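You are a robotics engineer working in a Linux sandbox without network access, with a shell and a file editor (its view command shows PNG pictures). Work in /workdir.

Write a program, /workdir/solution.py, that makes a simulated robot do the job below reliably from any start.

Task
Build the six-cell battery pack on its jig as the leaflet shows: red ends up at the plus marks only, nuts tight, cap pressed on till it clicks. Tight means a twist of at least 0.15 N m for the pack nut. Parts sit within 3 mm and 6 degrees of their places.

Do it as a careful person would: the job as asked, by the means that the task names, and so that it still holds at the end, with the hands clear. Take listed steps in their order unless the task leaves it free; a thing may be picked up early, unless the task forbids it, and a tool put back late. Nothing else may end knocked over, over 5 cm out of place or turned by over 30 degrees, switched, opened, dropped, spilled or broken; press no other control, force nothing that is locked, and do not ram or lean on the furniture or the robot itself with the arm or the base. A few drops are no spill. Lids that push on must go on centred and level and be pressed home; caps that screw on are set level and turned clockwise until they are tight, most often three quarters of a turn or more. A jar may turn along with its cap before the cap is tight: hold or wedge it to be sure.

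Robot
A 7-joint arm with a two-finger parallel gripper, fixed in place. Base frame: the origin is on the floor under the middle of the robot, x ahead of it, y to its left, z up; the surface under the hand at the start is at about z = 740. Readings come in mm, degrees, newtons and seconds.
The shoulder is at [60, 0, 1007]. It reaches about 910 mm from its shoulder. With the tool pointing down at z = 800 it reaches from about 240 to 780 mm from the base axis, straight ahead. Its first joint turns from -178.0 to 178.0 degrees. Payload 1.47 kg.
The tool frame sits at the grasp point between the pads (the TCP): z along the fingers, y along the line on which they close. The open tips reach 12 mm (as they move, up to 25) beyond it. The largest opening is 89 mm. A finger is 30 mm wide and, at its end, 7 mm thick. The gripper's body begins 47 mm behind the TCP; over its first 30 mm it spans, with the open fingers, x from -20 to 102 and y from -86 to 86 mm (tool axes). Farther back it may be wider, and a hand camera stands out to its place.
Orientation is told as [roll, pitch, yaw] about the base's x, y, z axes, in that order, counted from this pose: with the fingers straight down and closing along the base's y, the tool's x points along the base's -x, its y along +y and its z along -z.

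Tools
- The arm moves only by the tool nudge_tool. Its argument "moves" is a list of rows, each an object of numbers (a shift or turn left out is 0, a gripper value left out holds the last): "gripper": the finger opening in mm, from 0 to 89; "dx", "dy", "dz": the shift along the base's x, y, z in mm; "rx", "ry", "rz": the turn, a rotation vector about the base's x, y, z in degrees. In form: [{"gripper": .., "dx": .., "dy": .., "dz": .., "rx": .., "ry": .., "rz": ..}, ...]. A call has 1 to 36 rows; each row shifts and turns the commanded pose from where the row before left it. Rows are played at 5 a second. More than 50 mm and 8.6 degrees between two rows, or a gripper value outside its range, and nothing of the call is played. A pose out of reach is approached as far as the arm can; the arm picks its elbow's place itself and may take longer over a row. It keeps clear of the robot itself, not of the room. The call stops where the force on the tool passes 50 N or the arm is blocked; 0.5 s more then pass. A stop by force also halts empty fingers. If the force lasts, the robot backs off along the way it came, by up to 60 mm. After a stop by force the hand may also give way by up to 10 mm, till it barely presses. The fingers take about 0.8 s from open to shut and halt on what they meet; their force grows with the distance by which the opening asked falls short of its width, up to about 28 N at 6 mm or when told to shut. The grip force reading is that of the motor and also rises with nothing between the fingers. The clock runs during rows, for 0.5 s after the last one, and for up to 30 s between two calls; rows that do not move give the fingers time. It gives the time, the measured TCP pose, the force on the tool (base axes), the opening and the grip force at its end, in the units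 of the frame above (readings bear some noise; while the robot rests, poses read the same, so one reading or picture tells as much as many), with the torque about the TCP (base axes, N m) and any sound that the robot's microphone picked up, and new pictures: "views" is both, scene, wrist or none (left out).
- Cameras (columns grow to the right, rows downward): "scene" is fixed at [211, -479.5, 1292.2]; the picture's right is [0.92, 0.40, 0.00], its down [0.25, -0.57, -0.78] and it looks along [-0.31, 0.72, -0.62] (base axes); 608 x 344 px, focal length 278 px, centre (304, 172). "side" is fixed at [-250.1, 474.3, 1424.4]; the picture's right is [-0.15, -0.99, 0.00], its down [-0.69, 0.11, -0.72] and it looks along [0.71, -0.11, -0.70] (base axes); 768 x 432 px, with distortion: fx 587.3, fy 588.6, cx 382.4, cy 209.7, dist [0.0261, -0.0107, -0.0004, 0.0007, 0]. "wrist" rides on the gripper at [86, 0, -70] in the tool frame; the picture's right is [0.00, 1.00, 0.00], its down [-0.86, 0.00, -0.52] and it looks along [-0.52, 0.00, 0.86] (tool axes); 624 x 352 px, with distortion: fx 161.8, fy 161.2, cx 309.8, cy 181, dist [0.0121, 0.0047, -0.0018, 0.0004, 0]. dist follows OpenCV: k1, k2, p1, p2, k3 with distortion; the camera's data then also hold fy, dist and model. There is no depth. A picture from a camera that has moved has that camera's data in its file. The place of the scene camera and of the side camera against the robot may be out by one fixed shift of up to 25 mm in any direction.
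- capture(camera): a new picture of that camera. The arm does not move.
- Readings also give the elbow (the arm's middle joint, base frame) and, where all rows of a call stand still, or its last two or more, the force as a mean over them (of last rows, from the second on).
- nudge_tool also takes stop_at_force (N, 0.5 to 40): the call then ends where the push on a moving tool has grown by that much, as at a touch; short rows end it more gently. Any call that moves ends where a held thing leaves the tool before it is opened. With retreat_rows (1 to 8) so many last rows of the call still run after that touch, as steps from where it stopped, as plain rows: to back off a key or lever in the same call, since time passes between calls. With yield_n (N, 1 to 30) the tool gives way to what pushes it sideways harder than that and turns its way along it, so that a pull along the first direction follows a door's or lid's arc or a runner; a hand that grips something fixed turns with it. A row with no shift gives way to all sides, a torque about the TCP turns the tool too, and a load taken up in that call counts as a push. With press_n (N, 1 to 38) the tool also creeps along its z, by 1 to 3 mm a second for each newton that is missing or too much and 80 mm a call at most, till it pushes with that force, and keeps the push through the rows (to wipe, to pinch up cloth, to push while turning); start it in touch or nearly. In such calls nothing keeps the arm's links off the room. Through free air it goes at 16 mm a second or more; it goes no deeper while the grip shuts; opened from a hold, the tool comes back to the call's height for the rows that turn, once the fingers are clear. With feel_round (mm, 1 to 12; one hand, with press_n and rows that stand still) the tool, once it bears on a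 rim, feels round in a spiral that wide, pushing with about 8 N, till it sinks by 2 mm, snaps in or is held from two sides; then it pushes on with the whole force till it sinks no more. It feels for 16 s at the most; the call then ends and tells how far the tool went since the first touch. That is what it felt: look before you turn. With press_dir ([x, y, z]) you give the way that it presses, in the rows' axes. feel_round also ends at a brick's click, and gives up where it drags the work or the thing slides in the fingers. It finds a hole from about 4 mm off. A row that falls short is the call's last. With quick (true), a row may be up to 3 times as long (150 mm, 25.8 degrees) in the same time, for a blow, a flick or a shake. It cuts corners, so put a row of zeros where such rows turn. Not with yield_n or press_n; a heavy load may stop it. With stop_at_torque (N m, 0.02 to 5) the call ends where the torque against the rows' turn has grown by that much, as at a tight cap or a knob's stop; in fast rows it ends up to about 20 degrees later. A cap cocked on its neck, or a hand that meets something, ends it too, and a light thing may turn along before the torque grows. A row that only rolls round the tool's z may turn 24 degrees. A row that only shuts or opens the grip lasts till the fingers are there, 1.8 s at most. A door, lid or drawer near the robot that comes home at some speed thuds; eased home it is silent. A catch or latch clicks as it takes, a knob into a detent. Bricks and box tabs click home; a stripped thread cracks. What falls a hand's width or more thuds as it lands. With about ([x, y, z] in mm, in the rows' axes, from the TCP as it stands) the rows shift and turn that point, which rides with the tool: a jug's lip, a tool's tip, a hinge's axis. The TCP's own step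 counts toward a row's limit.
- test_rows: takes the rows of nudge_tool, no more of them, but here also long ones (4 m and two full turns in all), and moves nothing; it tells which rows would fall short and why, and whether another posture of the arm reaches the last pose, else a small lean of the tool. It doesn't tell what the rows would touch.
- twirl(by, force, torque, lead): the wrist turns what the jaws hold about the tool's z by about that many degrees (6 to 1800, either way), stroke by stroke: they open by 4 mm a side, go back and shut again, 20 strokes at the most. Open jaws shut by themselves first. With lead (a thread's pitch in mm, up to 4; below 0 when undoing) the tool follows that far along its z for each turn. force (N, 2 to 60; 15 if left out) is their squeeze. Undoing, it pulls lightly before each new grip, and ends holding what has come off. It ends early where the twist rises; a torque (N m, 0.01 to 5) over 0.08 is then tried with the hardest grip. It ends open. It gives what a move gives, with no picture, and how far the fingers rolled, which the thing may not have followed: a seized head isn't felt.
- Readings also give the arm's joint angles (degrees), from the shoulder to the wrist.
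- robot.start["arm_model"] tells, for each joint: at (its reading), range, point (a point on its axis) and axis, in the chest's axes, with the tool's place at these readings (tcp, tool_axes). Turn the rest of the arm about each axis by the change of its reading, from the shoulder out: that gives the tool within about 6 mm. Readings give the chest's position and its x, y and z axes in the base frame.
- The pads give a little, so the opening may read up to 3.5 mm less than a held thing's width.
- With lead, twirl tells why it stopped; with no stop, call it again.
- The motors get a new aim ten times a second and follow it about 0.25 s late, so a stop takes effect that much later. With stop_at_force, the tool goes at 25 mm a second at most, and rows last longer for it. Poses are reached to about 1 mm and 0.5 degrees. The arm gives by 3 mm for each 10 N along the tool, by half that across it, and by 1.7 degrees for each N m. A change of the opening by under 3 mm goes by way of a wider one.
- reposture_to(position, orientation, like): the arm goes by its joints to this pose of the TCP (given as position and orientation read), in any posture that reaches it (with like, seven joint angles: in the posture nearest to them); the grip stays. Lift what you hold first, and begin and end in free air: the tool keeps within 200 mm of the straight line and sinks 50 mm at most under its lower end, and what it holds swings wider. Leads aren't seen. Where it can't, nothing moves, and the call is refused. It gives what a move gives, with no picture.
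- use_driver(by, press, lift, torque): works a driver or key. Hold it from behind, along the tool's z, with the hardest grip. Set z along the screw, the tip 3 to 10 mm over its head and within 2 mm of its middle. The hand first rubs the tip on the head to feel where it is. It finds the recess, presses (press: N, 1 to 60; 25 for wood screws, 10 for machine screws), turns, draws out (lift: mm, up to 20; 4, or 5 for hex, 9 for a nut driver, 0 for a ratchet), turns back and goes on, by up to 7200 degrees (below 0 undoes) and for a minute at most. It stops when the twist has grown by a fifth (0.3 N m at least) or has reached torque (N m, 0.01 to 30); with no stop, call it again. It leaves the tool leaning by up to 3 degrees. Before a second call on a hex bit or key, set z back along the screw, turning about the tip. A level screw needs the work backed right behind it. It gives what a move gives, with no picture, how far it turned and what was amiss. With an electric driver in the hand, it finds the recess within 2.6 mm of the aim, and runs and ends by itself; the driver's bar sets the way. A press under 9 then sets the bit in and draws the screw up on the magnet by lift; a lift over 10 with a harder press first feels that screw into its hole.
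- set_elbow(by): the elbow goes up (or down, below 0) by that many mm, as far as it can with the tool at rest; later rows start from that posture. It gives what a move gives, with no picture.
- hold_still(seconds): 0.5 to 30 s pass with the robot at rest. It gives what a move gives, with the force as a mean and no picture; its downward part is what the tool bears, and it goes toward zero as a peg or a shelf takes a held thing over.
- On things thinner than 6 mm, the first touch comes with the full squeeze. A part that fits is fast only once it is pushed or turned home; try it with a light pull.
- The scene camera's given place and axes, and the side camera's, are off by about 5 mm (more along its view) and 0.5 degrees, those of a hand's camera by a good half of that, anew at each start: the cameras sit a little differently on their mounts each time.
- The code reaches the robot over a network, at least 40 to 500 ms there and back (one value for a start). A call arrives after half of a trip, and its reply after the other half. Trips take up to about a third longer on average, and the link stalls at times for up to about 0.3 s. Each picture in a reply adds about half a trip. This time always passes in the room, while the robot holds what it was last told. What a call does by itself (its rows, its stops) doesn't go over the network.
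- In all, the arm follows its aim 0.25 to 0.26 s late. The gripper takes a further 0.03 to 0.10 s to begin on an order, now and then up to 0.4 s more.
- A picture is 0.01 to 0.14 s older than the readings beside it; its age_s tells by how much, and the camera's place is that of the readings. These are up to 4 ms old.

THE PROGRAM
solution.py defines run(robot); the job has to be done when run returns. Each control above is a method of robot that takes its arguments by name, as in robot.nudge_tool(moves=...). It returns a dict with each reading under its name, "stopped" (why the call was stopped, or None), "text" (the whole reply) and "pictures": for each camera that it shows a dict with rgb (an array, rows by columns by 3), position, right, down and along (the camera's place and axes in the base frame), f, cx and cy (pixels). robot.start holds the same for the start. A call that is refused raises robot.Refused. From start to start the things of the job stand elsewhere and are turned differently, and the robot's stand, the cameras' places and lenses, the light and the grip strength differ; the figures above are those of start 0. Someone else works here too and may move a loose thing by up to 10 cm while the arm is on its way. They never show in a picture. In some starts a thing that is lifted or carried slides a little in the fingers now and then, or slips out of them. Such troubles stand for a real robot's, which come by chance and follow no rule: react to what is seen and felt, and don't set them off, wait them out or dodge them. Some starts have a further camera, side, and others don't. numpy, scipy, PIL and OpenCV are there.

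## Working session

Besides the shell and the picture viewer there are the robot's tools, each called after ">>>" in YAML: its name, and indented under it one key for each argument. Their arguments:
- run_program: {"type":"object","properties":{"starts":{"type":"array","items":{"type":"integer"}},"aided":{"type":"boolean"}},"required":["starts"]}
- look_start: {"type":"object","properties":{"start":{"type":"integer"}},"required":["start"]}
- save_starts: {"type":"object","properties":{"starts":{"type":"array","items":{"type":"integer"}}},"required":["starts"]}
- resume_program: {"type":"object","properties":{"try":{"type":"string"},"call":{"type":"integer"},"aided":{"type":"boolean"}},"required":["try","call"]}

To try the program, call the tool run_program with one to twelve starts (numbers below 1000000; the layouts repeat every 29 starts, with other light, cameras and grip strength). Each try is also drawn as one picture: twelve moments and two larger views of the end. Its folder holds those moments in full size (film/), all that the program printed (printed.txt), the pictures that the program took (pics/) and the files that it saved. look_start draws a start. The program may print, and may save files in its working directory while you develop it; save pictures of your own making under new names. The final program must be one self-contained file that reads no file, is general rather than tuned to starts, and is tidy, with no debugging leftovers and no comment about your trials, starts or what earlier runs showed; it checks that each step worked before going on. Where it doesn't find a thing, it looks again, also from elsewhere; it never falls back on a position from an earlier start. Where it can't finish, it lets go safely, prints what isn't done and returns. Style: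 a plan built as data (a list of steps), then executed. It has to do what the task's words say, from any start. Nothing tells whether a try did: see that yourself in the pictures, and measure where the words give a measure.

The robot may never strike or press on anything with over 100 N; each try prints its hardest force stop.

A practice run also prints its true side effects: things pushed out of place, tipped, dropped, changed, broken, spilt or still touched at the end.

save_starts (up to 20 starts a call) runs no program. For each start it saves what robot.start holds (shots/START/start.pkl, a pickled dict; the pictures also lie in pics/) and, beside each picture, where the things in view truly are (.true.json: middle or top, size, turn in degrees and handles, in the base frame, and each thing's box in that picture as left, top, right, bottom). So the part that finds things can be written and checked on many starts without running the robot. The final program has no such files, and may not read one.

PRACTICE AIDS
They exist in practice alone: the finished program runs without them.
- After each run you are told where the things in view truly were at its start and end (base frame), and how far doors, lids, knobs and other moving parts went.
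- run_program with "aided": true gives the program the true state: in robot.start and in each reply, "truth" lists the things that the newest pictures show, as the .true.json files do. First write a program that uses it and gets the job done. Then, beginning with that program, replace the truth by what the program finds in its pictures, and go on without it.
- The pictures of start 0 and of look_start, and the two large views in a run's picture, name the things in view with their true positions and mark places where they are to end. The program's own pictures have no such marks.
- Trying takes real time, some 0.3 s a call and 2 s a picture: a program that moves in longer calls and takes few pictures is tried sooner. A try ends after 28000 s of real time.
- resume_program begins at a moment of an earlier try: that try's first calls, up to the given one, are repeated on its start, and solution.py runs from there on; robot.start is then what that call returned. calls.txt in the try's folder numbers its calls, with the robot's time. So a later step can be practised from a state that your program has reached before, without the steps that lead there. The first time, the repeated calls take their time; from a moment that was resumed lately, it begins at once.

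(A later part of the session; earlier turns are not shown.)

```bash
cd /workdir; ls; ls runs src w; wc -l src/*.py w/*.py; cat src/a_geom.py src/b_shapes.py
```

```text
pics
runs
shots
solution.py
src
start0
w
runs:
003_start2
004_start0
005_start0
006_start10
007_start0

src:
a_geom.py
b_shapes.py
c_photo.py
d_arm.py

w:
a.png
b.png
c.png
cal0.py
dev.py
dims.py
e1.py
e2.py
e3.py
e4.py
hook.py
load.py
m1.py
m2.py
m3.py
m4.py
m5.py
m6.py
m7.py
m8.py
mk.sh
sheet.py
truth.py
view.py
xlib.py
  158 src/a_geom.py
  231 src/b_shapes.py
  262 src/c_photo.py
  151 src/d_arm.py
   59 w/cal0.py
   29 w/dev.py
   39 w/dims.py
   31 w/e1.py
   27 w/e2.py
   34 w/e3.py
   47 w/e4.py
   22 w/hook.py
    6 w/load.py
   17 w/m1.py
    8 w/m2.py
    5 w/m3.py
    8 w/m4.py
   20 w/m5.py
   11 w/m6.py
   13 w/m7.py
    8 w/m8.py
   17 w/sheet.py
   16 w/truth.py
   13 w/view.py
   46 w/xlib.py
 1278 total
import itertools

import cv2
import numpy as np
from scipy.spatial.transform import Rotation

X, Y, Z = np.eye(3)
TABLE = 740.0


# ---------------------------------------------------------------- geometry

def unit(v):
    v = np.asarray(v, float)
    return v / np.maximum(np.linalg.norm(v, axis=-1, keepdims=True), 1e-9)


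def spin(axis, degrees):
    return cv2.Rodrigues(unit(axis) * np.radians(degrees))[0]


def rotvec(R):
    """The rotation vector of R, in degrees."""
    return Rotation.from_matrix(R).as_rotvec(degrees=True)


def pose(p=(0, 0, 0), R=None):
    T = np.eye(4)
    T[:3, 3] = p
    if R is not None:
        T[:3, :3] = R
    return T


def inverse(T):
    return pose(-T[:3, :3].T @ T[:3, 3], T[:3, :3].T)


def apply(T, points):
    return np.asarray(points, float) @ T[:3, :3].T + T[:3, 3]


def shifted(T, by):
    return pose(T[:3, 3] + by, T[:3, :3])


def twisted(T, twist):
    """T shifted by twist[:3] and turned about its own origin by twist[3:] (radians)."""
    return pose(T[:3, 3] + twist[:3], cv2.Rodrigues(np.array(twist[3:], float))[0] @ T[:3, :3])


def gap(A, B):
    """Distance (mm) and angle (degrees) between two poses."""
    cosine = (np.trace(A[:3, :3].T @ B[:3, :3]) - 1) / 2
    return np.linalg.norm(A[:3, 3] - B[:3, 3]), np.degrees(np.arccos(np.clip(cosine, -1, 1)))


def angle(a, b):
    return np.degrees(np.arccos(np.clip(unit(a) @ unit(b), -1, 1)))


def swing(a, b):
    """The least rotation that takes direction a to direction b."""
    axis = np.cross(a, b)
    if np.linalg.norm(axis) < 1e-9:
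        axis = np.cross(a, X if abs(unit(a)[0]) < 0.9 else Y)
    return spin(axis, angle(a, b))


def heading(v):
    return np.degrees(np.arctan2(v[1], v[0]))


def wrap(degrees):
    return (degrees + 180) % 360 - 180


def level(p, yaw=0.0):
    return pose(p, spin(Z, yaw))


def tilt_of(T):
    return angle(T[:3, 2], Z)


class Solids:
    """Boxes and cylinders (round about their own z), for lines of sight and clearances."""

    def __init__(self, items=()):
        self.items = list(items)
        self.frames = np.array([item[0] for item in self.items]).reshape(-1, 4, 4)
        self.half = np.array([item[1] for item in self.items], float).reshape(-1, 3)
        self.round = np.array([item[2] for item in self.items], bool)

    def __add__(self, other):
        return Solids(self.items + other.items)

    def at(self, T):
        return Solids((T @ frame, half, is_round) for frame, half, is_round in self.items)

    def near(self, point, radius):
        keep = self.distances(np.array([point]))[:, 0] < radius
        return Solids(itertools.compress(self.items, keep))

    def local(self, points):
        return (points[None] - self.frames[:, None, :3, 3]) @ self.frames[:, :3, :3]

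    def distances(self, points):
        """Signed distances, solids by points."""
        q = self.local(points)
        d = np.abs(q) - self.half[:, None]
        r = self.round
        d[r, :, 0] = np.hypot(q[r, :, 0], q[r, :, 1]) - self.half[r, :1]
        d[r, :, 1] = -1e3
        return np.sqrt((np.maximum(d, 0) ** 2).sum(2)) + np.minimum(d.max(2), 0)

    def clearance(self, points):
        return self.distances(points).min() if self.items and len(points) else np.inf

    def hide(self, eye, points, grow=-0.3):
        """Which points are hidden from the eye."""
        if not self.items:
            return np.zeros(len(points), bool)
        o = self.local(eye[None])
        d = self.local(points) - o
        d[np.abs(d) < 1e-9] = 1e-9
        half = np.maximum(self.half + grow, 0.01)[:, None]
        t0, t1 = (-half - o) / d, (half - o) / d
        enter, leave = np.minimum(t0, t1).max(2), np.maximum(t0, t1).min(2)
        r = self.round
        a = (d[r, :, :2] ** 2).sum(2)
        b = (d[r, :, :2] * o[r, :, :2]).sum(2)
        c = (o[r, :, :2] ** 2).sum(2) - half[r, :, 0] ** 2
        root = np.sqrt(np.maximum(b * b - a * c, 0))
        enter[r] = np.maximum(enter[r], (-b - root) / a)
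        leave[r] = np.minimum(leave[r], (-b + root) / a)
        return ((enter < leave) & (enter < 1) & (leave > 0)).any(0)

    def skin(self, step):
        """Points spread over the surfaces."""
        points = []
        for frame, half, is_round in self.items:
            axes = [np.linspace(-1, 1, int(np.ceil(2 * h / step)) + 1) for h in half]
            q = np.stack(np.meshgrid(*axes), -1).reshape(-1, 3)
            q = q[np.abs(q).max(1) > 0.999]
            if is_round:
                q[:, :2] = unit(q[:, :2]) * np.abs(q[:, :2]).max(1, keepdims=True)
            points.append(apply(frame, q * half))
        return np.concatenate(points)


def block(xs, ys, zs):
    bounds = np.array([xs, ys, zs], float)
    return pose(bounds.mean(1)), np.abs(bounds[:, 1] - bounds[:, 0]) / 2, False


def drum(x, y, radius, zs):
    return pose((x, y, np.mean(zs))), (radius, radius, abs(zs[1] - zs[0]) / 2), True


# ---------------------------------------------------------------- the parts

COLOURS = ("red", "orange", "yellow", "green", "blue", "black", "metal", "card", "bench", "any")


class Shape:
    """What a part looks like: solids, sampled edges and coloured spots, in its own frame."""

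    def __init__(self, name, step):
        self.name, self.step = name, step
        self.parts, self.rods = [], []
        self.edge_rows, self.spot_rows = [], []

    def edge(self, p, tangent, inward, normal, colour, weight):
        """One point of a face's rim; inward points over the face."""
        self.edge_rows.append(np.r_[p, tangent, inward, normal, COLOURS.index(colour), weight])

    def spot(self, p, normal, colour):
        self.spot_rows.append(np.r_[p, normal, COLOURS.index(colour)])

    def polygon(self, corners, normal, colour, weight=1.0, sides=None):
        corners = np.array(corners, float)
        for i in range(len(corners)) if sides is None else sides:
            a, b = corners[i - 1], corners[i]
            tangent = unit(b - a)
            inward = np.cross(normal, tangent)
            inward *= np.sign(inward @ (corners.mean(0) - a))
            n = max(1, round(np.linalg.norm(b - a) / self.step))
            for t in (np.arange(n) + 0.8) / (n + 0.6):
                self.edge(a + t * (b - a), tangent, inward, normal, colour, weight)

    def patch(self, xs, ys, z, colour, weight=1.0):
        corners = [(xs[0], ys[0], z), (xs[1], ys[0], z), (xs[1], ys[1], z), (xs[0], ys[1], z)]
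        self.polygon(corners, Z, colour, weight)

    def circle(self, x, y, z, radius, colour, weight=1.0, hole=False, up=1):
        n = max(10, round(2 * np.pi * radius / self.step))
        for a in np.arange(n) * 2 * np.pi / n:
            out = np.array([np.cos(a), np.sin(a), 0])
            self.edge(np.array([x, y, z]) + radius * out, np.cross(Z, out), out if hole else -out, up * Z, colour, weight)

    def box(self, xs, ys, zs, colour, weight=1.0, foot=0.0):
        """A block with the rim of its top; foot is the weight of its other edges."""
        self.parts.append(block(xs, ys, zs))
        self.patch(xs, ys, zs[1], colour, weight)
        ring = [(xs[0], ys[0]), (xs[1], ys[0]), (xs[1], ys[1]), (xs[0], ys[1])]
        for a, b, normal in zip(ring, ring[1:] + ring[:1], (-Y, X, Y, -X)):
            if foot:
                face = [(*a, zs[1]), (*a, zs[0]), (*b, zs[0]), (*b, zs[1])]
                self.polygon(face, normal, colour, foot, sides=(1, 2, 3))

    def guide(self, out, inner, outer, span):
        """One of the jig's blue guides, chamfered on its inner side."""
        along = np.abs(np.cross(Z, out))
        section = [(inner, JIG_TOP), (inner, 16.5), (inner + 2.0, 20.0), (outer, 20.0), (outer, JIG_TOP)]
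        ends = [np.array([out * d + along * s + Z * z for d, z in section]) for s in sorted(span)]
        self.parts.append(block(*zip(np.min(ends, (0, 1)), np.max(ends, (0, 1)) - Z)))
        self.polygon(ends[0], -along, "blue", sides=(1, 4))
        self.polygon(ends[1], along, "blue", sides=(1, 4))
        for i, normal, sides in ((0, -out, (0, 1, 3)), (1, unit(Z - 1.7 * out), (1, 3)), (2, Z, (1, 2, 3)), (3, out, (1, 2, 3))):
            self.polygon([ends[0][i], ends[0][i + 1], ends[1][i + 1], ends[1][i]], normal, "blue", sides=sides)
        for t in (0.3, 0.7):
            self.spot(t * ends[0][2] + (1 - t) * ends[1][2], Z, "blue")

    def rod(self, x, y, radius, zs, colour, weight=1.0):
        """A cylinder, seen by its outline."""
        self.parts.append(drum(x, y, radius, zs))
        n = max(2, round((zs[1] - zs[0]) / self.step))
        for t in (np.arange(n) + 0.5) / n:
            self.rods.append((x, y, zs[0] + t * (zs[1] - zs[0]), radius, COLOURS.index(colour), weight))

    def done(self):
        self.solids = Solids(self.parts)
        self.skin = self.solids.skin(5.0)
        self.edges = np.array(self.edge_rows)
        self.spots = np.array(self.spot_rows)
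        self.rods = np.array(self.rods).reshape(-1, 6)
        self.middle = (self.skin.min(0) + self.skin.max(0)) / 2
        self.radius = np.linalg.norm(self.skin - self.middle, axis=1).max()
        return self

    def outline(self, eye):
        """Edge rows that face an eye given in the part's frame."""
        sight = unit(eye - self.edges[:, :3])
        rows = [self.edges[(sight * self.edges[:, 9:12]).sum(1) > 0.12]]
        if len(self.rods):
            axis, radius = self.rods[:, :3], self.rods[:, 3:4]
            to_eye = (eye - axis) * (1, 1, 0)
            span = np.linalg.norm(to_eye, axis=1, keepdims=True)
            facing = unit(to_eye)
            cosine = np.minimum(radius / np.maximum(span, 1e-6), 1)
            seen = (span[:, 0] - radius[:, 0]) > 0.12 * np.abs(eye[2] - axis[:, 2])
            for side in (-1, 1):
                out = facing * cosine + side * np.cross(Z, facing) * np.sqrt(1 - cosine ** 2)
                rows.append(np.c_[axis + radius * out, np.tile(Z, (len(out), 1)), -out, out, self.rods[:, 4:]][seen])
        return np.concatenate(rows)


SLOTS = (-60.0, -36.0, -12.0, 12.0, 36.0, 60.0)
POSTS = (-82.0, 82.0)
JIG_TOP, HOLDER_TOP, SLOT_FLOOR, SHOULDER, POST_TOP = 8.0, 26.2, 3.0, 60.0, 87.0
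CELL_LENGTH, CELL_RADIUS = 70.0, 10.3
BOARD_TOP, PLUG_TOP = 2.8, 16.5
NUT_RADIUS, NUT_TOP, NUT_COLLAR = 12.0, 13.0, 3.0


def make_jig():
    s = Shape("jig", 4.0)
    s.box((-112.6, 112.6), (-34.5, 34.5), (0, JIG_TOP), "metal", 0.5)
    for end in (-1, 1):
        s.guide(end * X, 93.5, 99.5, (-12, 12))
        for side in (-1, 1):
            s.guide(side * Y, 15.5, 20.5, (71 * end, 89 * end))
    s.polygon([(-12.5, -23, JIG_TOP), (12.5, -23, JIG_TOP), (0, -33, JIG_TOP)], Z, "yellow", 1.5)
    for x, y in ((-3, -26), (3, -26), (0, -28)):
        s.spot((x, y, JIG_TOP), Z, "yellow")
    for x, y in itertools.product((-50, -25, 25, 50), (-26, 26)):
        s.spot((x, y, JIG_TOP), Z, "metal")
    return s.done()


def make_holder():
    s = Shape("holder", 4.0)
    s.box((-93, 93), (-15, 15), (0, HOLDER_TOP), "black", 1.0, 0.3)
    for x in SLOTS:
        s.circle(x, 0, HOLDER_TOP, 11.6, "any", 0.5, hole=True)
        for side in (-1, 1):
            s.spot((x + 12, 11 * side, HOLDER_TOP), Z, "black")
            s.spot((x - 12, 11 * side, HOLDER_TOP), Z, "black")
            s.spot((x + 12, 15 * side, 12), side * Y, "black")
    for x in POSTS:
        s.rod(x, 0, 4.8, (HOLDER_TOP, SHOULDER), "any", 0.3)
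        s.rod(x, 0, 2.5, (SHOULDER, POST_TOP), "any", 1.0)
    return s.done()


def make_cell():
    """Its z points to the red end; the origin is in the middle."""
    s = Shape("cell", 3.0)
    s.rod(0, 0, CELL_RADIUS, (-35, 21), "green")
    s.rod(0, 0, CELL_RADIUS, (21, 34), "red")
    s.circle(0, 0, 34, CELL_RADIUS, "red")
    s.circle(0, 0, 35, 4.0, "any", 0.5)
    s.circle(0, 0, -35, CELL_RADIUS, "any", 0.7, up=-1)
    s.circle(0, 0, -35, 8.0, "any", 0.7, up=-1)
    for a in range(0, 360, 45):
        out = spin(Z, a) @ X
        for z, colour in ((-29, "green"), (-15, "green"), (0, "green"), (14, "green"), (28, "red")):
            s.spot(out * CELL_RADIUS + z * Z, out, colour)
        s.spot(out * 7.5 + 34 * Z, Z, "red")
        s.spot(out * 4.0 - 35 * Z, -Z, "metal")
    return s.done()


def make_spacer():
    s = Shape("spacer", 4.0)
    s.box((-93, 93), (-15, 15), (0, 10), "orange", 0.7, 0.5)
    for x in SLOTS:
        s.circle(x, 0, 10, 10.9, "orange", hole=True)
        for dx, y in itertools.product((-12, 12), (-10, 10)):
            s.spot((x + dx, y, 10), Z, "orange")
    for x in POSTS:
        s.circle(x, 0, 10, 2.7, "orange", hole=True)
        for y in (-9, 9):
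            s.spot((x * 1.05, y, 10), Z, "orange")
    return s.done()


def make_board():
    s = Shape("board", 3.0)
    s.box((-93, 93), (-15, 15), (0, BOARD_TOP), "blue", 0.3)
    for xs, colour in (((-67, -57), "red"), ((-54, -18), "metal"), ((18, 54), "metal"), ((57, 67), "metal")):
        s.patch(xs, (-7, 7), BOARD_TOP, colour)
        for y in (-3, 0, 3):
            s.spot((np.mean(xs), y, BOARD_TOP), Z, colour)
    for x in POSTS:
        s.circle(x, 0, BOARD_TOP, 2.7, "blue", hole=True)
        for y in (-9, 9):
            s.spot((x, y, BOARD_TOP), Z, "blue")
            s.spot((x * 0.9, y, BOARD_TOP), Z, "blue")
    s.box((-8, 8), (-4, 4), (BOARD_TOP, PLUG_TOP), "yellow", 1.0, 0.5)
    for normal in (Z, Y, -Y):
        s.spot((0, 0, 10) + normal * (0, 4, 7), normal, "yellow")
    return s.done()


def make_nut():
    s = Shape("nut", 2.0)
    s.rod(0, 0, NUT_RADIUS, (NUT_COLLAR, NUT_TOP), "any", 0.4)
    s.parts.append(drum(0, 0, 7.0, (0, NUT_COLLAR)))
    s.circle(0, 0, NUT_TOP, NUT_RADIUS - 0.3, "any")
    s.circle(0, 0, NUT_TOP, 2.5, "any", 1.5, hole=True)
    s.circle(0, 0, NUT_COLLAR, NUT_RADIUS - 0.3, "any", up=-1)
    s.circle(0, 0, 0, 2.5, "any", 1.5, hole=True, up=-1)
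    for a in range(0, 360, 45):
        s.spot(spin(Z, a) @ X * 7 + NUT_TOP * Z, Z, "metal")
        s.spot(spin(Z, a) @ X * 9 + NUT_COLLAR * Z, -Z, "metal")
    return s.done()


def make_cap():
    s = Shape("cap", 2.0)
    s.box((-10.8, 10.8), (-6.8, 6.8), (0, 15.6), "red", 1.0, 1.0)
    for normal in (X, -X, Y, -Y, Z):
        for a in (-1, 1):
            s.spot((0, 0, 8) + (normal + 0.4 * a * (1 - np.abs(normal))) * (11, 7, 8), normal, "red")
    return s.done()


JIG, HOLDER, CELL, SPACER = make_jig(), make_holder(), make_cell(), make_spacer()
BOARD, NUT, CAP = make_board(), make_nut(), make_cap()


def tip_reach(opening):
    """How far the finger tips stand beyond the TCP; they swing on 55 mm links."""
    return np.sqrt(55.0 ** 2 - (opening / 2 - 9.0) ** 2) - 29.8


def finger_solids(opening):
    y, z = opening / 2, tip_reach(opening)
    items = []
    for side in (-1, 1):
        for wide, ys, zs in ((15, (0, 8), (-10, 0)), (16, (0, 13), (-34, -10)), (16, (0, 25), (-52, -34)),
                             (14, (0, 42), (-100, -52))):
            items.append(block((-wide, wide), side * (y + np.array(ys)), z + np.array(zs)))
    return Solids(items)


PALM = Solids([block((-21, 21), (-52, 52), (-77, -47)), block((-38, 38), (-55, 55), (-150, -77))])
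```

```bash
cd /workdir; cat src/c_photo.py src/d_arm.py
```

```text
# ---------------------------------------------------------------- pictures

BENCH_RGB = np.array([107.0, 128.0, 142.0])


class Lens:
    """What is learnt about the hand camera: how it sits on its mount, and its colour cast."""

    def __init__(self):
        self.mount = np.eye(4)
        self.cast = None


class Photo:
    """One picture of the hand camera, with the hand's pose and opening at that time."""

    def __init__(self, picture, tool, opening, lens):
        self.rgb, self.tool, self.opening, self.lens = picture["rgb"], tool, opening, lens
        u, _, vt = np.linalg.svd(np.array([picture["right"], picture["down"], picture["along"]], float).T)
        self.given = pose(picture["position"], u @ vt)
        self.focal = np.array([picture["f"], picture.get("fy", picture["f"])], float)
        self.centre = np.array([picture["cx"], picture["cy"]], float)
        self.dist = np.array(picture.get("dist", np.zeros(5)), float)
        self.height, self.width = self.rgb.shape[:2]
        self.hand = self.hand_mask()
        self.balanced = self.balance()
        self.labels = self.classify()
        self.light = cv2.GaussianBlur(((self.balanced + 12) / 140) ** 2.2, (0, 0), 0.6)

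    @property
    def frame(self):
        return self.given @ self.lens.mount

    @property
    def eye(self):
        return self.frame[:3, 3]

    def project(self, points):
        """Pixels of points, and their depths."""
        frame = self.frame
        q = (np.asarray(points, float) - frame[:3, 3]) @ frame[:3, :3]
        depth = q[..., 2]
        x, y = (np.clip(q[..., i] / np.maximum(depth, 1e-3), -3, 3) for i in (0, 1))
        k1, k2, p1, p2, k3 = self.dist
        r = x * x + y * y
        radial = 1 + r * (k1 + r * (k2 + r * k3))
        flat = np.stack([x * radial + 2 * p1 * x * y + p2 * (r + 2 * x * x),
                         y * radial + p1 * (r + 2 * y * y) + 2 * p2 * x * y], -1)
        return flat * self.focal + self.centre, depth

    def rays(self, pixels):
        K = np.array([[self.focal[0], 0, self.centre[0]], [0, self.focal[1], self.centre[1]], [0, 0, 1]])
        flat = cv2.undistortPoints(np.array(pixels, float).reshape(-1, 1, 2), K, self.dist).reshape(-1, 2)
        return unit(np.c_[flat, np.ones(len(flat))] @ self.frame[:3, :3].T)

    def ground(self, pixels, z):
        """Where the pixels' rays reach the height z."""
        rays, eye = self.rays(pixels), self.eye
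        return eye + rays * ((z - eye[2]) / np.minimum(rays[:, 2], -1e-3))[:, None]

    def hand_mask(self):
        mask = np.zeros((self.height, self.width), np.uint8)
        corners = np.array(list(itertools.product((-1, 1), repeat=3)), float)
        for frame, half, _ in (finger_solids(self.opening) + PALM).items:
            pixels, depth = self.project(apply(self.tool @ frame, corners * half))
            if (depth > 5).sum() > 2:
                cv2.fillConvexPoly(mask, cv2.convexHull(pixels[depth > 5].round().astype(np.int32)), 1)
        return cv2.dilate(mask, np.ones((5, 5), np.uint8)) > 0

    def balance(self):
        """The picture with the bench brought to one fixed colour and brightness."""
        rgb = self.rgb.astype(np.float32)
        if self.lens.cast is None:
            palm = np.median(rgb[-12:-2, int(0.4 * self.width):int(0.55 * self.width)].reshape(-1, 3), 0)
            cast = palm / palm[1] / (1.03, 1.0, 0.93)
        else:
            cast = self.lens.cast
        sample = rgb[::3, ::3][~self.hand[::3, ::3]]
        bench = BENCH_RGB * cast
        for width in (0.09, 0.05, 0.04):
            ratio = (sample + 1) / bench
            like = (np.abs(np.log(ratio[:, ::2] / ratio[:, 1:2])).max(1) < width) & (ratio[:, 1] > 0.35)
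            if like.sum() > 400:
                bench = np.median(sample[like], 0)
        self.cast = bench / BENCH_RGB / (bench[1] / BENCH_RGB[1])
        return rgb * (BENCH_RGB / bench).astype(np.float32)

    def classify(self):
        """One of COLOURS for each pixel."""
        soft = cv2.GaussianBlur(self.balanced, (0, 0), 0.5)
        hue, sat, val = cv2.split(cv2.cvtColor(soft, cv2.COLOR_RGB2HSV))
        chroma = sat * val
        tests = (("red", ((hue > 340) | (hue < 13)) & (sat > 0.40) & (chroma > 30)),
                 ("orange", (hue >= 13) & (hue < 37) & (sat > 0.52) & (chroma > 35)),
                 ("yellow", (hue >= 37) & (hue < 62) & (sat > 0.42) & (chroma > 40)),
                 ("green", (hue > 95) & (hue < 172) & (sat > 0.28) & (chroma > 18)),
                 ("blue", (hue > 200) & (hue < 245) & (sat > 0.43) & (chroma > 32)),
                 ("black", val < 62),
                 ("card", (hue > 30) & (hue < 80) & (sat > 0.11)),
                 ("bench", (hue > 185) & (hue < 228) & (sat > 0.14)),
                 ("metal", sat < 0.2))
        return np.select([t for _, t in tests], [COLOURS.index(c) for c, _ in tests], COLOURS.index("any")).astype(np.uint8)

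    def mask(self, colour):
        return (self.labels == COLOURS.index(colour)) & ~self.hand

    def index(self, pixels):
        whole = np.round(pixels).astype(int)
        return np.clip(whole[..., 1], 0, self.height - 1), np.clip(whole[..., 0], 0, self.width - 1)

    def shows(self, points, blockers=None, margin=3):
        """Pixels of the points, and which of them are in plain view."""
        pixels, depth = self.project(points)
        seen = (depth > 15) & (pixels > margin).all(-1) & (pixels < (self.width - 1 - margin, self.height - 1 - margin)).all(-1)
        seen &= ~self.hand[self.index(pixels)]
        if blockers is not None and seen.any():
            seen[seen] = ~blockers.hide(self.eye, points[seen])
        return pixels, seen


def sample(image, pixels):
    pixels = pixels.astype(np.float32)
    return cv2.remap(image, pixels[..., 0], pixels[..., 1], cv2.INTER_LINEAR, borderMode=cv2.BORDER_REPLICATE)


# ---------------------------------------------------------------- fitting shapes to pictures

class Thing:
    """A part and where it is believed to be."""

    def __init__(self, shape, T):
        self.shape, self.T = shape, T
        self.score = 0.0
        self.placed = False

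    @property
    def solids(self):
        return self.shape.solids.at(self.T)

    @property
    def middle(self):
        return apply(self.T, self.shape.middle)


class Prior:
    """A belief about a pose: spreads (mm, degrees) along the axes of a frame."""

    def __init__(self, T, shift, turn, axes=None):
        self.T = T
        self.axes = np.eye(3) if axes is None else axes
        self.weights = 1 / np.r_[np.broadcast_to(shift, 3), np.radians(np.broadcast_to(turn, 3))]

    def rows(self, T):
        J = self.weights[:, None] * np.kron(np.eye(2), self.axes.T)
        return J, J @ np.r_[self.T[:3, 3] - T[:3, 3], cv2.Rodrigues(self.T[:3, :3] @ T[:3, :3].T)[0].ravel()]


def match_edges(photo, shape, T, reach, blockers):
    """Looks across each visible edge for its picture. Gives points, offsets (px), pulls, weights and polarities."""
    rows = shape.outline(apply(inverse(T), photo.eye))
    points = apply(T, rows[:, :3])
    pixels, seen = photo.shows(points, shape.solids.at(T) + blockers)
    if seen.sum() < 4:
        return None
    rows, points, pixels = rows[seen], points[seen], pixels[seen]
    along = photo.project(points + 0.5 * rows[:, 3:6] @ T[:3, :3].T)[0] - pixels
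    inward = photo.project(points + 0.5 * rows[:, 6:9] @ T[:3, :3].T)[0] - pixels
    across = unit(along[:, ::-1] * (1, -1))
    across *= np.where((across * inward).sum(1) < 0, -1, 1)[:, None]
    steps = np.arange(-reach - 1.5, reach + 1.6, 0.5)
    line = pixels[:, None] + steps[None, :, None] * across[:, None]
    profile = sample(photo.light, line)
    mean = cv2.blur(profile, (7, 1))[:, 1:-1]
    rise = profile[:, 2:] - profile[:, :-2]
    change = rise * 32 * mean ** -0.77
    grey = change.mean(2)
    strength = np.sqrt(grey ** 2 + 2.0 * ((change - grey[..., None]) ** 2).sum(2))
    peak = np.zeros_like(strength, bool)
    peak[:, 2:-2] = (strength[:, 2:-2] >= strength[:, 1:-3]) & (strength[:, 2:-2] > strength[:, 3:-1])
    wanted = rows[:, 12:13]
    inside = photo.labels[photo.index(line[:, 1:-1] + 2.0 * across[:, None])]
    outside = photo.labels[photo.index(line[:, 1:-1] - 2.0 * across[:, None])]
    agrees = np.where(wanted == COLOURS.index("any"), 1.0, 0.5 + 0.5 * (inside == wanted) - 0.2 * (outside == wanted))
    merit = np.sqrt(strength) * peak * agrees * np.exp(-0.5 * (steps[1:-1] / (0.9 * reach)) ** 2)
    best = np.clip(merit.argmax(1), 2, strength.shape[1] - 3)
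    n = np.arange(len(best))
    at = strength[n, best]
    slope = (rise * (change[n, best] / mean[n, best] ** 0.77)[:, None]).sum(2)
    top = best
    for _ in range(2):
        top = np.clip(top + np.argmax([slope[n, top + k] for k in (-1, 0, 1)], 0) - 1, 1, slope.shape[1] - 2)
    before, crest, after = (slope[n, top + k] for k in (-1, 0, 1))
    offset = steps[1:-1][top] + 0.25 * np.clip((before - after) / np.minimum(before - 2 * crest + after, -1e-6), -1, 1)
    found = (merit[n, best] > 0) & ~photo.hand[photo.index(pixels + offset[:, None] * across)]
    frame = photo.frame
    q = (points - frame[:3, 3]) @ frame[:3, :3]
    scaled = across * photo.focal
    pull = np.c_[scaled, -(scaled * q[:, :2]).sum(1) / q[:, 2]] / q[:, 2:] @ frame[:3, :3].T
    density = np.minimum(1.0, 0.5 * np.linalg.norm(along, axis=1) * 2 * shape.step)
    expected = rows[:, 13] * density
    weight = expected * found * np.clip((at - 1.5) / 5.0, 0, 1)
    return points, offset, pull, weight, grey[n, best] / (at + 1e-6), expected


def fit(things, photos, priors, reaches=(4, 3, 2, 2), blockers=None, lens=None):
    """Moves the things until their edges lie on those in the photos; with a lens, finds its mount as well.

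    Gives the spread of each unknown.
    """
    size = 6 * len(things) + 7
    blockers = blockers or [Solids()] * len(things)
    for reach in reaches:
        blocks = []
        for (i, thing), photo in itertools.product(enumerate(things), photos):
            found = match_edges(photo, thing.shape, thing.T, reach, blockers[i])
            if found is not None:
                points, offset, pull, weight, polarity, _ = found
                J = np.zeros((len(points), size))
                J[:, 6 * i:6 * i + 6] = np.c_[pull, np.cross(points - thing.T[:3, 3], pull)]
                if lens is not None:
                    axes = photo.frame[:3, :3]
                    J[:, -7:-1] = -np.c_[pull @ axes, np.cross(points - photo.eye, pull) @ axes]
                J[:, -1] = polarity
                blocks.append((J, offset, weight))
        H, g = np.zeros((size, size)), np.zeros(size)
        beliefs = [(6 * i, prior, thing.T) for i, (prior, thing) in enumerate(zip(priors, things))]
        beliefs.append((size - 7, Prior(np.eye(4), 4.0, 0.4), np.eye(4) if lens is None else lens.mount))
        for start, prior, T in beliefs:
            J, r = prior.rows(T)
            H[start:start + 6, start:start + 6] += J.T @ J
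            g[start:start + 6] += J.T @ r
        H[-1, -1] = 1 / 0.15 ** 2
        step, information = np.zeros(size), H
        if blocks:
            J, offset, weight = (np.concatenate(part) for part in zip(*blocks))
            for scale in (0.6 * reach, 0.35 * reach, 0.22 * reach):
                w = weight / (1 + ((offset - J @ step) / scale) ** 2) ** 1.5 / 0.7 ** 2
                information = H + J.T @ (J * w[:, None])
                step = np.linalg.solve(information, g + J.T @ (w * offset))
        for i, thing in enumerate(things):
            thing.T = twisted(thing.T, step[6 * i:6 * i + 6])
        if lens is not None:
            lens.mount = twisted(lens.mount, step[-7:-1])
    return np.sqrt(np.diag(np.linalg.inv(information)))


def evidence(thing, photos, blockers=Solids()):
    """The share of a thing's visible edges and of its colours that the photos bear out, and how much is visible."""
    edges, colours = np.zeros(2), np.zeros(2)
    shape, T = thing.shape, thing.T
    for photo in photos:
        found = match_edges(photo, shape, T, 2.5, blockers)
        if found is not None:
            _, offset, _, weight, _, expected = found
            edges += (weight * np.exp(-0.5 * (offset / 0.7) ** 2)).sum(), expected.sum()
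        points = apply(T, shape.spots[:, :3])
        pixels, seen = photo.shows(points, thing.solids + blockers)
        seen &= (unit(photo.eye - points) * (shape.spots[:, 3:6] @ T[:3, :3].T)).sum(1) > 0.25
        colours += (photo.labels[photo.index(pixels)] == shape.spots[:, 6])[seen].sum(), seen.sum()
    return edges[0] / (edges[1] + 2), (colours[0] + 0.25) / (colours[1] + 0.5), edges[1]


# ---------------------------------------------------------------- the arm

TOOL_DOWN = np.diag([-1.0, 1.0, -1.0])
CAMERA = np.array([86.0, 0.0, -70.0])


class Trouble(Exception):
    """A step didn't go as intended."""


def hand_axes(bearing, pitch=0.0, roll=0.0):
    """Tool axes with the camera toward the bearing; pitch lifts the camera (31 makes it look straight down)."""
    return spin(Z, bearing + 180) @ spin(Y, pitch) @ spin(X, roll) @ TOOL_DOWN


class Kinematics:
    def __init__(self, start):
        model = start["arm_model"]
        chest = np.array(start["chest position"], float)
        self.at = np.array(model["at"], float)
        self.range = np.array(model["range"], float)
        self.points = np.array(model["point"], float) + chest
        self.axes = unit(model["axis"])
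        u, _, vt = np.linalg.svd(np.array(model["tool_axes"], float).T)
        self.tcp = pose(np.array(model["tcp"]) + chest, u @ vt)
        self.shoulder = self.points[0]
        self.cross = np.array([np.cross(np.eye(3), a) for a in self.axes])

    def forward(self, joints):
        """Tool poses, and the joints' points and axes, for rows of joint angles."""
        turns = np.radians(joints - self.at)
        R, p = np.tile(np.eye(3), (len(joints), 1, 1)), np.zeros((len(joints), 3))
        points, axes = [], []
        for i, K in enumerate(self.cross):
            points.append(R @ self.points[i] + p)
            axes.append(R @ self.axes[i])
            a = turns[:, i, None, None]
            R = R @ (np.eye(3) + np.sin(a) * K + (1 - np.cos(a)) * (K @ K))
            p = points[-1] - R @ self.points[i]
        return R @ self.tcp[:3, :3], R @ self.tcp[:3, 3] + p, np.stack(points, 1), np.stack(axes, 1)

    def bearing(self, p):
        return heading(p[:2] - self.shoulder[:2])

    def solve(self, poses):
        """Elbow-up joint angles for the poses, and how many degrees each has to spare (below 0: out of reach)."""
        poses = np.array(poses).reshape(-1, 4, 4)
        wrist = poses[:, :3, 3] - 150 * poses[:, :3, 2] - self.shoulder
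        joints = np.tile([0.0, 10.0, 0.0, 110.0, 0.0, 60.0, 0.0], (len(poses), 1))
        joints[:, 0] = np.degrees(np.arctan2(wrist[:, 1], wrist[:, 0]))
        joints[:, 6] = wrap(joints[:, 0] - np.degrees(np.arctan2(poses[:, 1, 0], poses[:, 0, 0])))
        free = [0, 1, 3, 4, 5, 6]
        for _ in range(25):
            R, p, points, axes = self.forward(joints)
            miss = np.c_[(poses[:, :3, 3] - p) / 300, Rotation.from_matrix(poses[:, :3, :3] @ R.transpose(0, 2, 1)).as_rotvec()]
            J = np.concatenate([np.cross(axes, p[:, None] - points) / 300, axes], 2)[:, free]
            step = np.linalg.solve(J @ J.transpose(0, 2, 1) + 1e-3 * np.eye(6), J @ miss[..., None])[..., 0]
            joints[:, free] += np.degrees(step / np.maximum(1, np.abs(step).max(1, keepdims=True) / 0.4))
        joints[:, 6] = wrap(joints[:, 6])
        spare = np.minimum(joints - self.range[:, 0], self.range[:, 1] - joints)
        spare[:, 3] = np.minimum(joints[:, 3] - 25, spare[:, 3] + 5)
        return joints, np.where(np.linalg.norm(miss, axis=1) < 0.004, spare.min(1), -90)

    def split(self, T):
        """A tool pose as a lean (rotation vector) and a camera bearing counted from the outward direction."""
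        lean = swing(-Z, T[:3, 2])
        return rotvec(lean), wrap(heading(lean.T @ T[:3, 0]) - self.bearing(T[:3, 3]))

    def between(self, A, B, step=40.0, turn=7.5):
        """Poses from A to B on a straight line; the wrist turns the way round that keeps off its stop."""
        (lean_a, roll_a), (lean_b, roll_b) = self.split(A), self.split(B)
        start = self.bearing(A[:3, 3]) + roll_a
        sweep = wrap(self.bearing(B[:3, 3]) - self.bearing(A[:3, 3])) + roll_b - roll_a
        if abs(wrap(sweep)) < 20:
            sweep = wrap(sweep)
        n = int(np.ceil(max(1, gap(A, B)[0] / step, (abs(sweep) + np.linalg.norm(lean_b - lean_a)) / turn)))
        return [pose(A[:3, 3] + t * (B[:3, 3] - A[:3, 3]),
                     cv2.Rodrigues(np.radians(lean_a + t * (lean_b - lean_a)))[0] @ hand_axes(start + t * sweep))
                for t in np.arange(1, n + 1) / n]


class Arm:
    """The robot's controls, with the pose last commanded kept beside the pose read."""

    def __init__(self, robot):
        self.robot = robot
        self.reading = robot.start
        self.kinematics = Kinematics(robot.start)
        self.lens = Lens()
        self.aim, self.trust = self.tool, 1
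        self.heard = ""

    @property
    def tool(self):
        R = Rotation.from_euler("xyz", self.reading["orientation"], degrees=True).as_matrix()
        return pose(self.reading["position"], R @ TOOL_DOWN)

    @property
    def opening(self):
        return self.reading["gripper_width"]

    def call(self, name, **arguments):
        try:
            reply = getattr(self.robot, name)(**arguments)
        except self.robot.Refused as refusal:
            raise Trouble(f"{name} was refused: {refusal}") from None
        if "position" in reply:
            self.reading = reply
            self.heard += " ".join(line for line in reply["text"].splitlines() if line.startswith("sound"))
        return reply

    def lose_aim(self):
        self.aim, self.trust = self.tool, 1

    def photo(self, reply=None):
        reply = reply or self.call("capture", camera="wrist")
        return Photo(reply["pictures"]["wrist"], self.tool, self.opening, self.lens)

    def rows(self, poses):
        rows = []
        for A, B in zip([self.aim] + poses, poses):
            values = np.r_[B[:3, 3] - A[:3, 3], rotvec(B[:3, :3] @ A[:3, :3].T)]
            rows.append(dict(zip(("dx", "dy", "dz", "rx", "ry", "rz"), map(float, values.round(4)))))
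        return rows

    def follow(self, poses, grip=None, **options):
        """Plays the poses in order; tells whether the last was reached without a stop."""
        for first in range(0, len(poses), 36):
            part = poses[first:first + 36]
            rows = self.rows(part)
            if grip is not None:
                rows[0]["gripper"] = float(grip)
            reply = self.call("nudge_tool", moves=rows, **options)
            if reply["stopped"] or "out of reach" in reply["text"]:
                nearest = min([self.aim] + part, key=lambda T: gap(T, self.tool)[0] + gap(T, self.tool)[1])
                way = unit(part[-1][:3, 3] - self.aim[:3, 3])
                self.aim = shifted(nearest, way * (way @ (self.tool[:3, 3] - nearest[:3, 3])))
                if not reply["stopped"] or max(gap(self.aim, self.tool)) > 3:
                    self.lose_aim()
                return False
            self.aim = part[-1]
        return True

    def line(self, target, step=40.0, rest=0, **options):
        return self.follow(self.kinematics.between(self.aim, target, step) + [target] * rest, **options)

    def grip(self, opening, rows=1):
        self.call("nudge_tool", moves=[{"gripper": float(opening)}] * rows)
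        return self.opening
```

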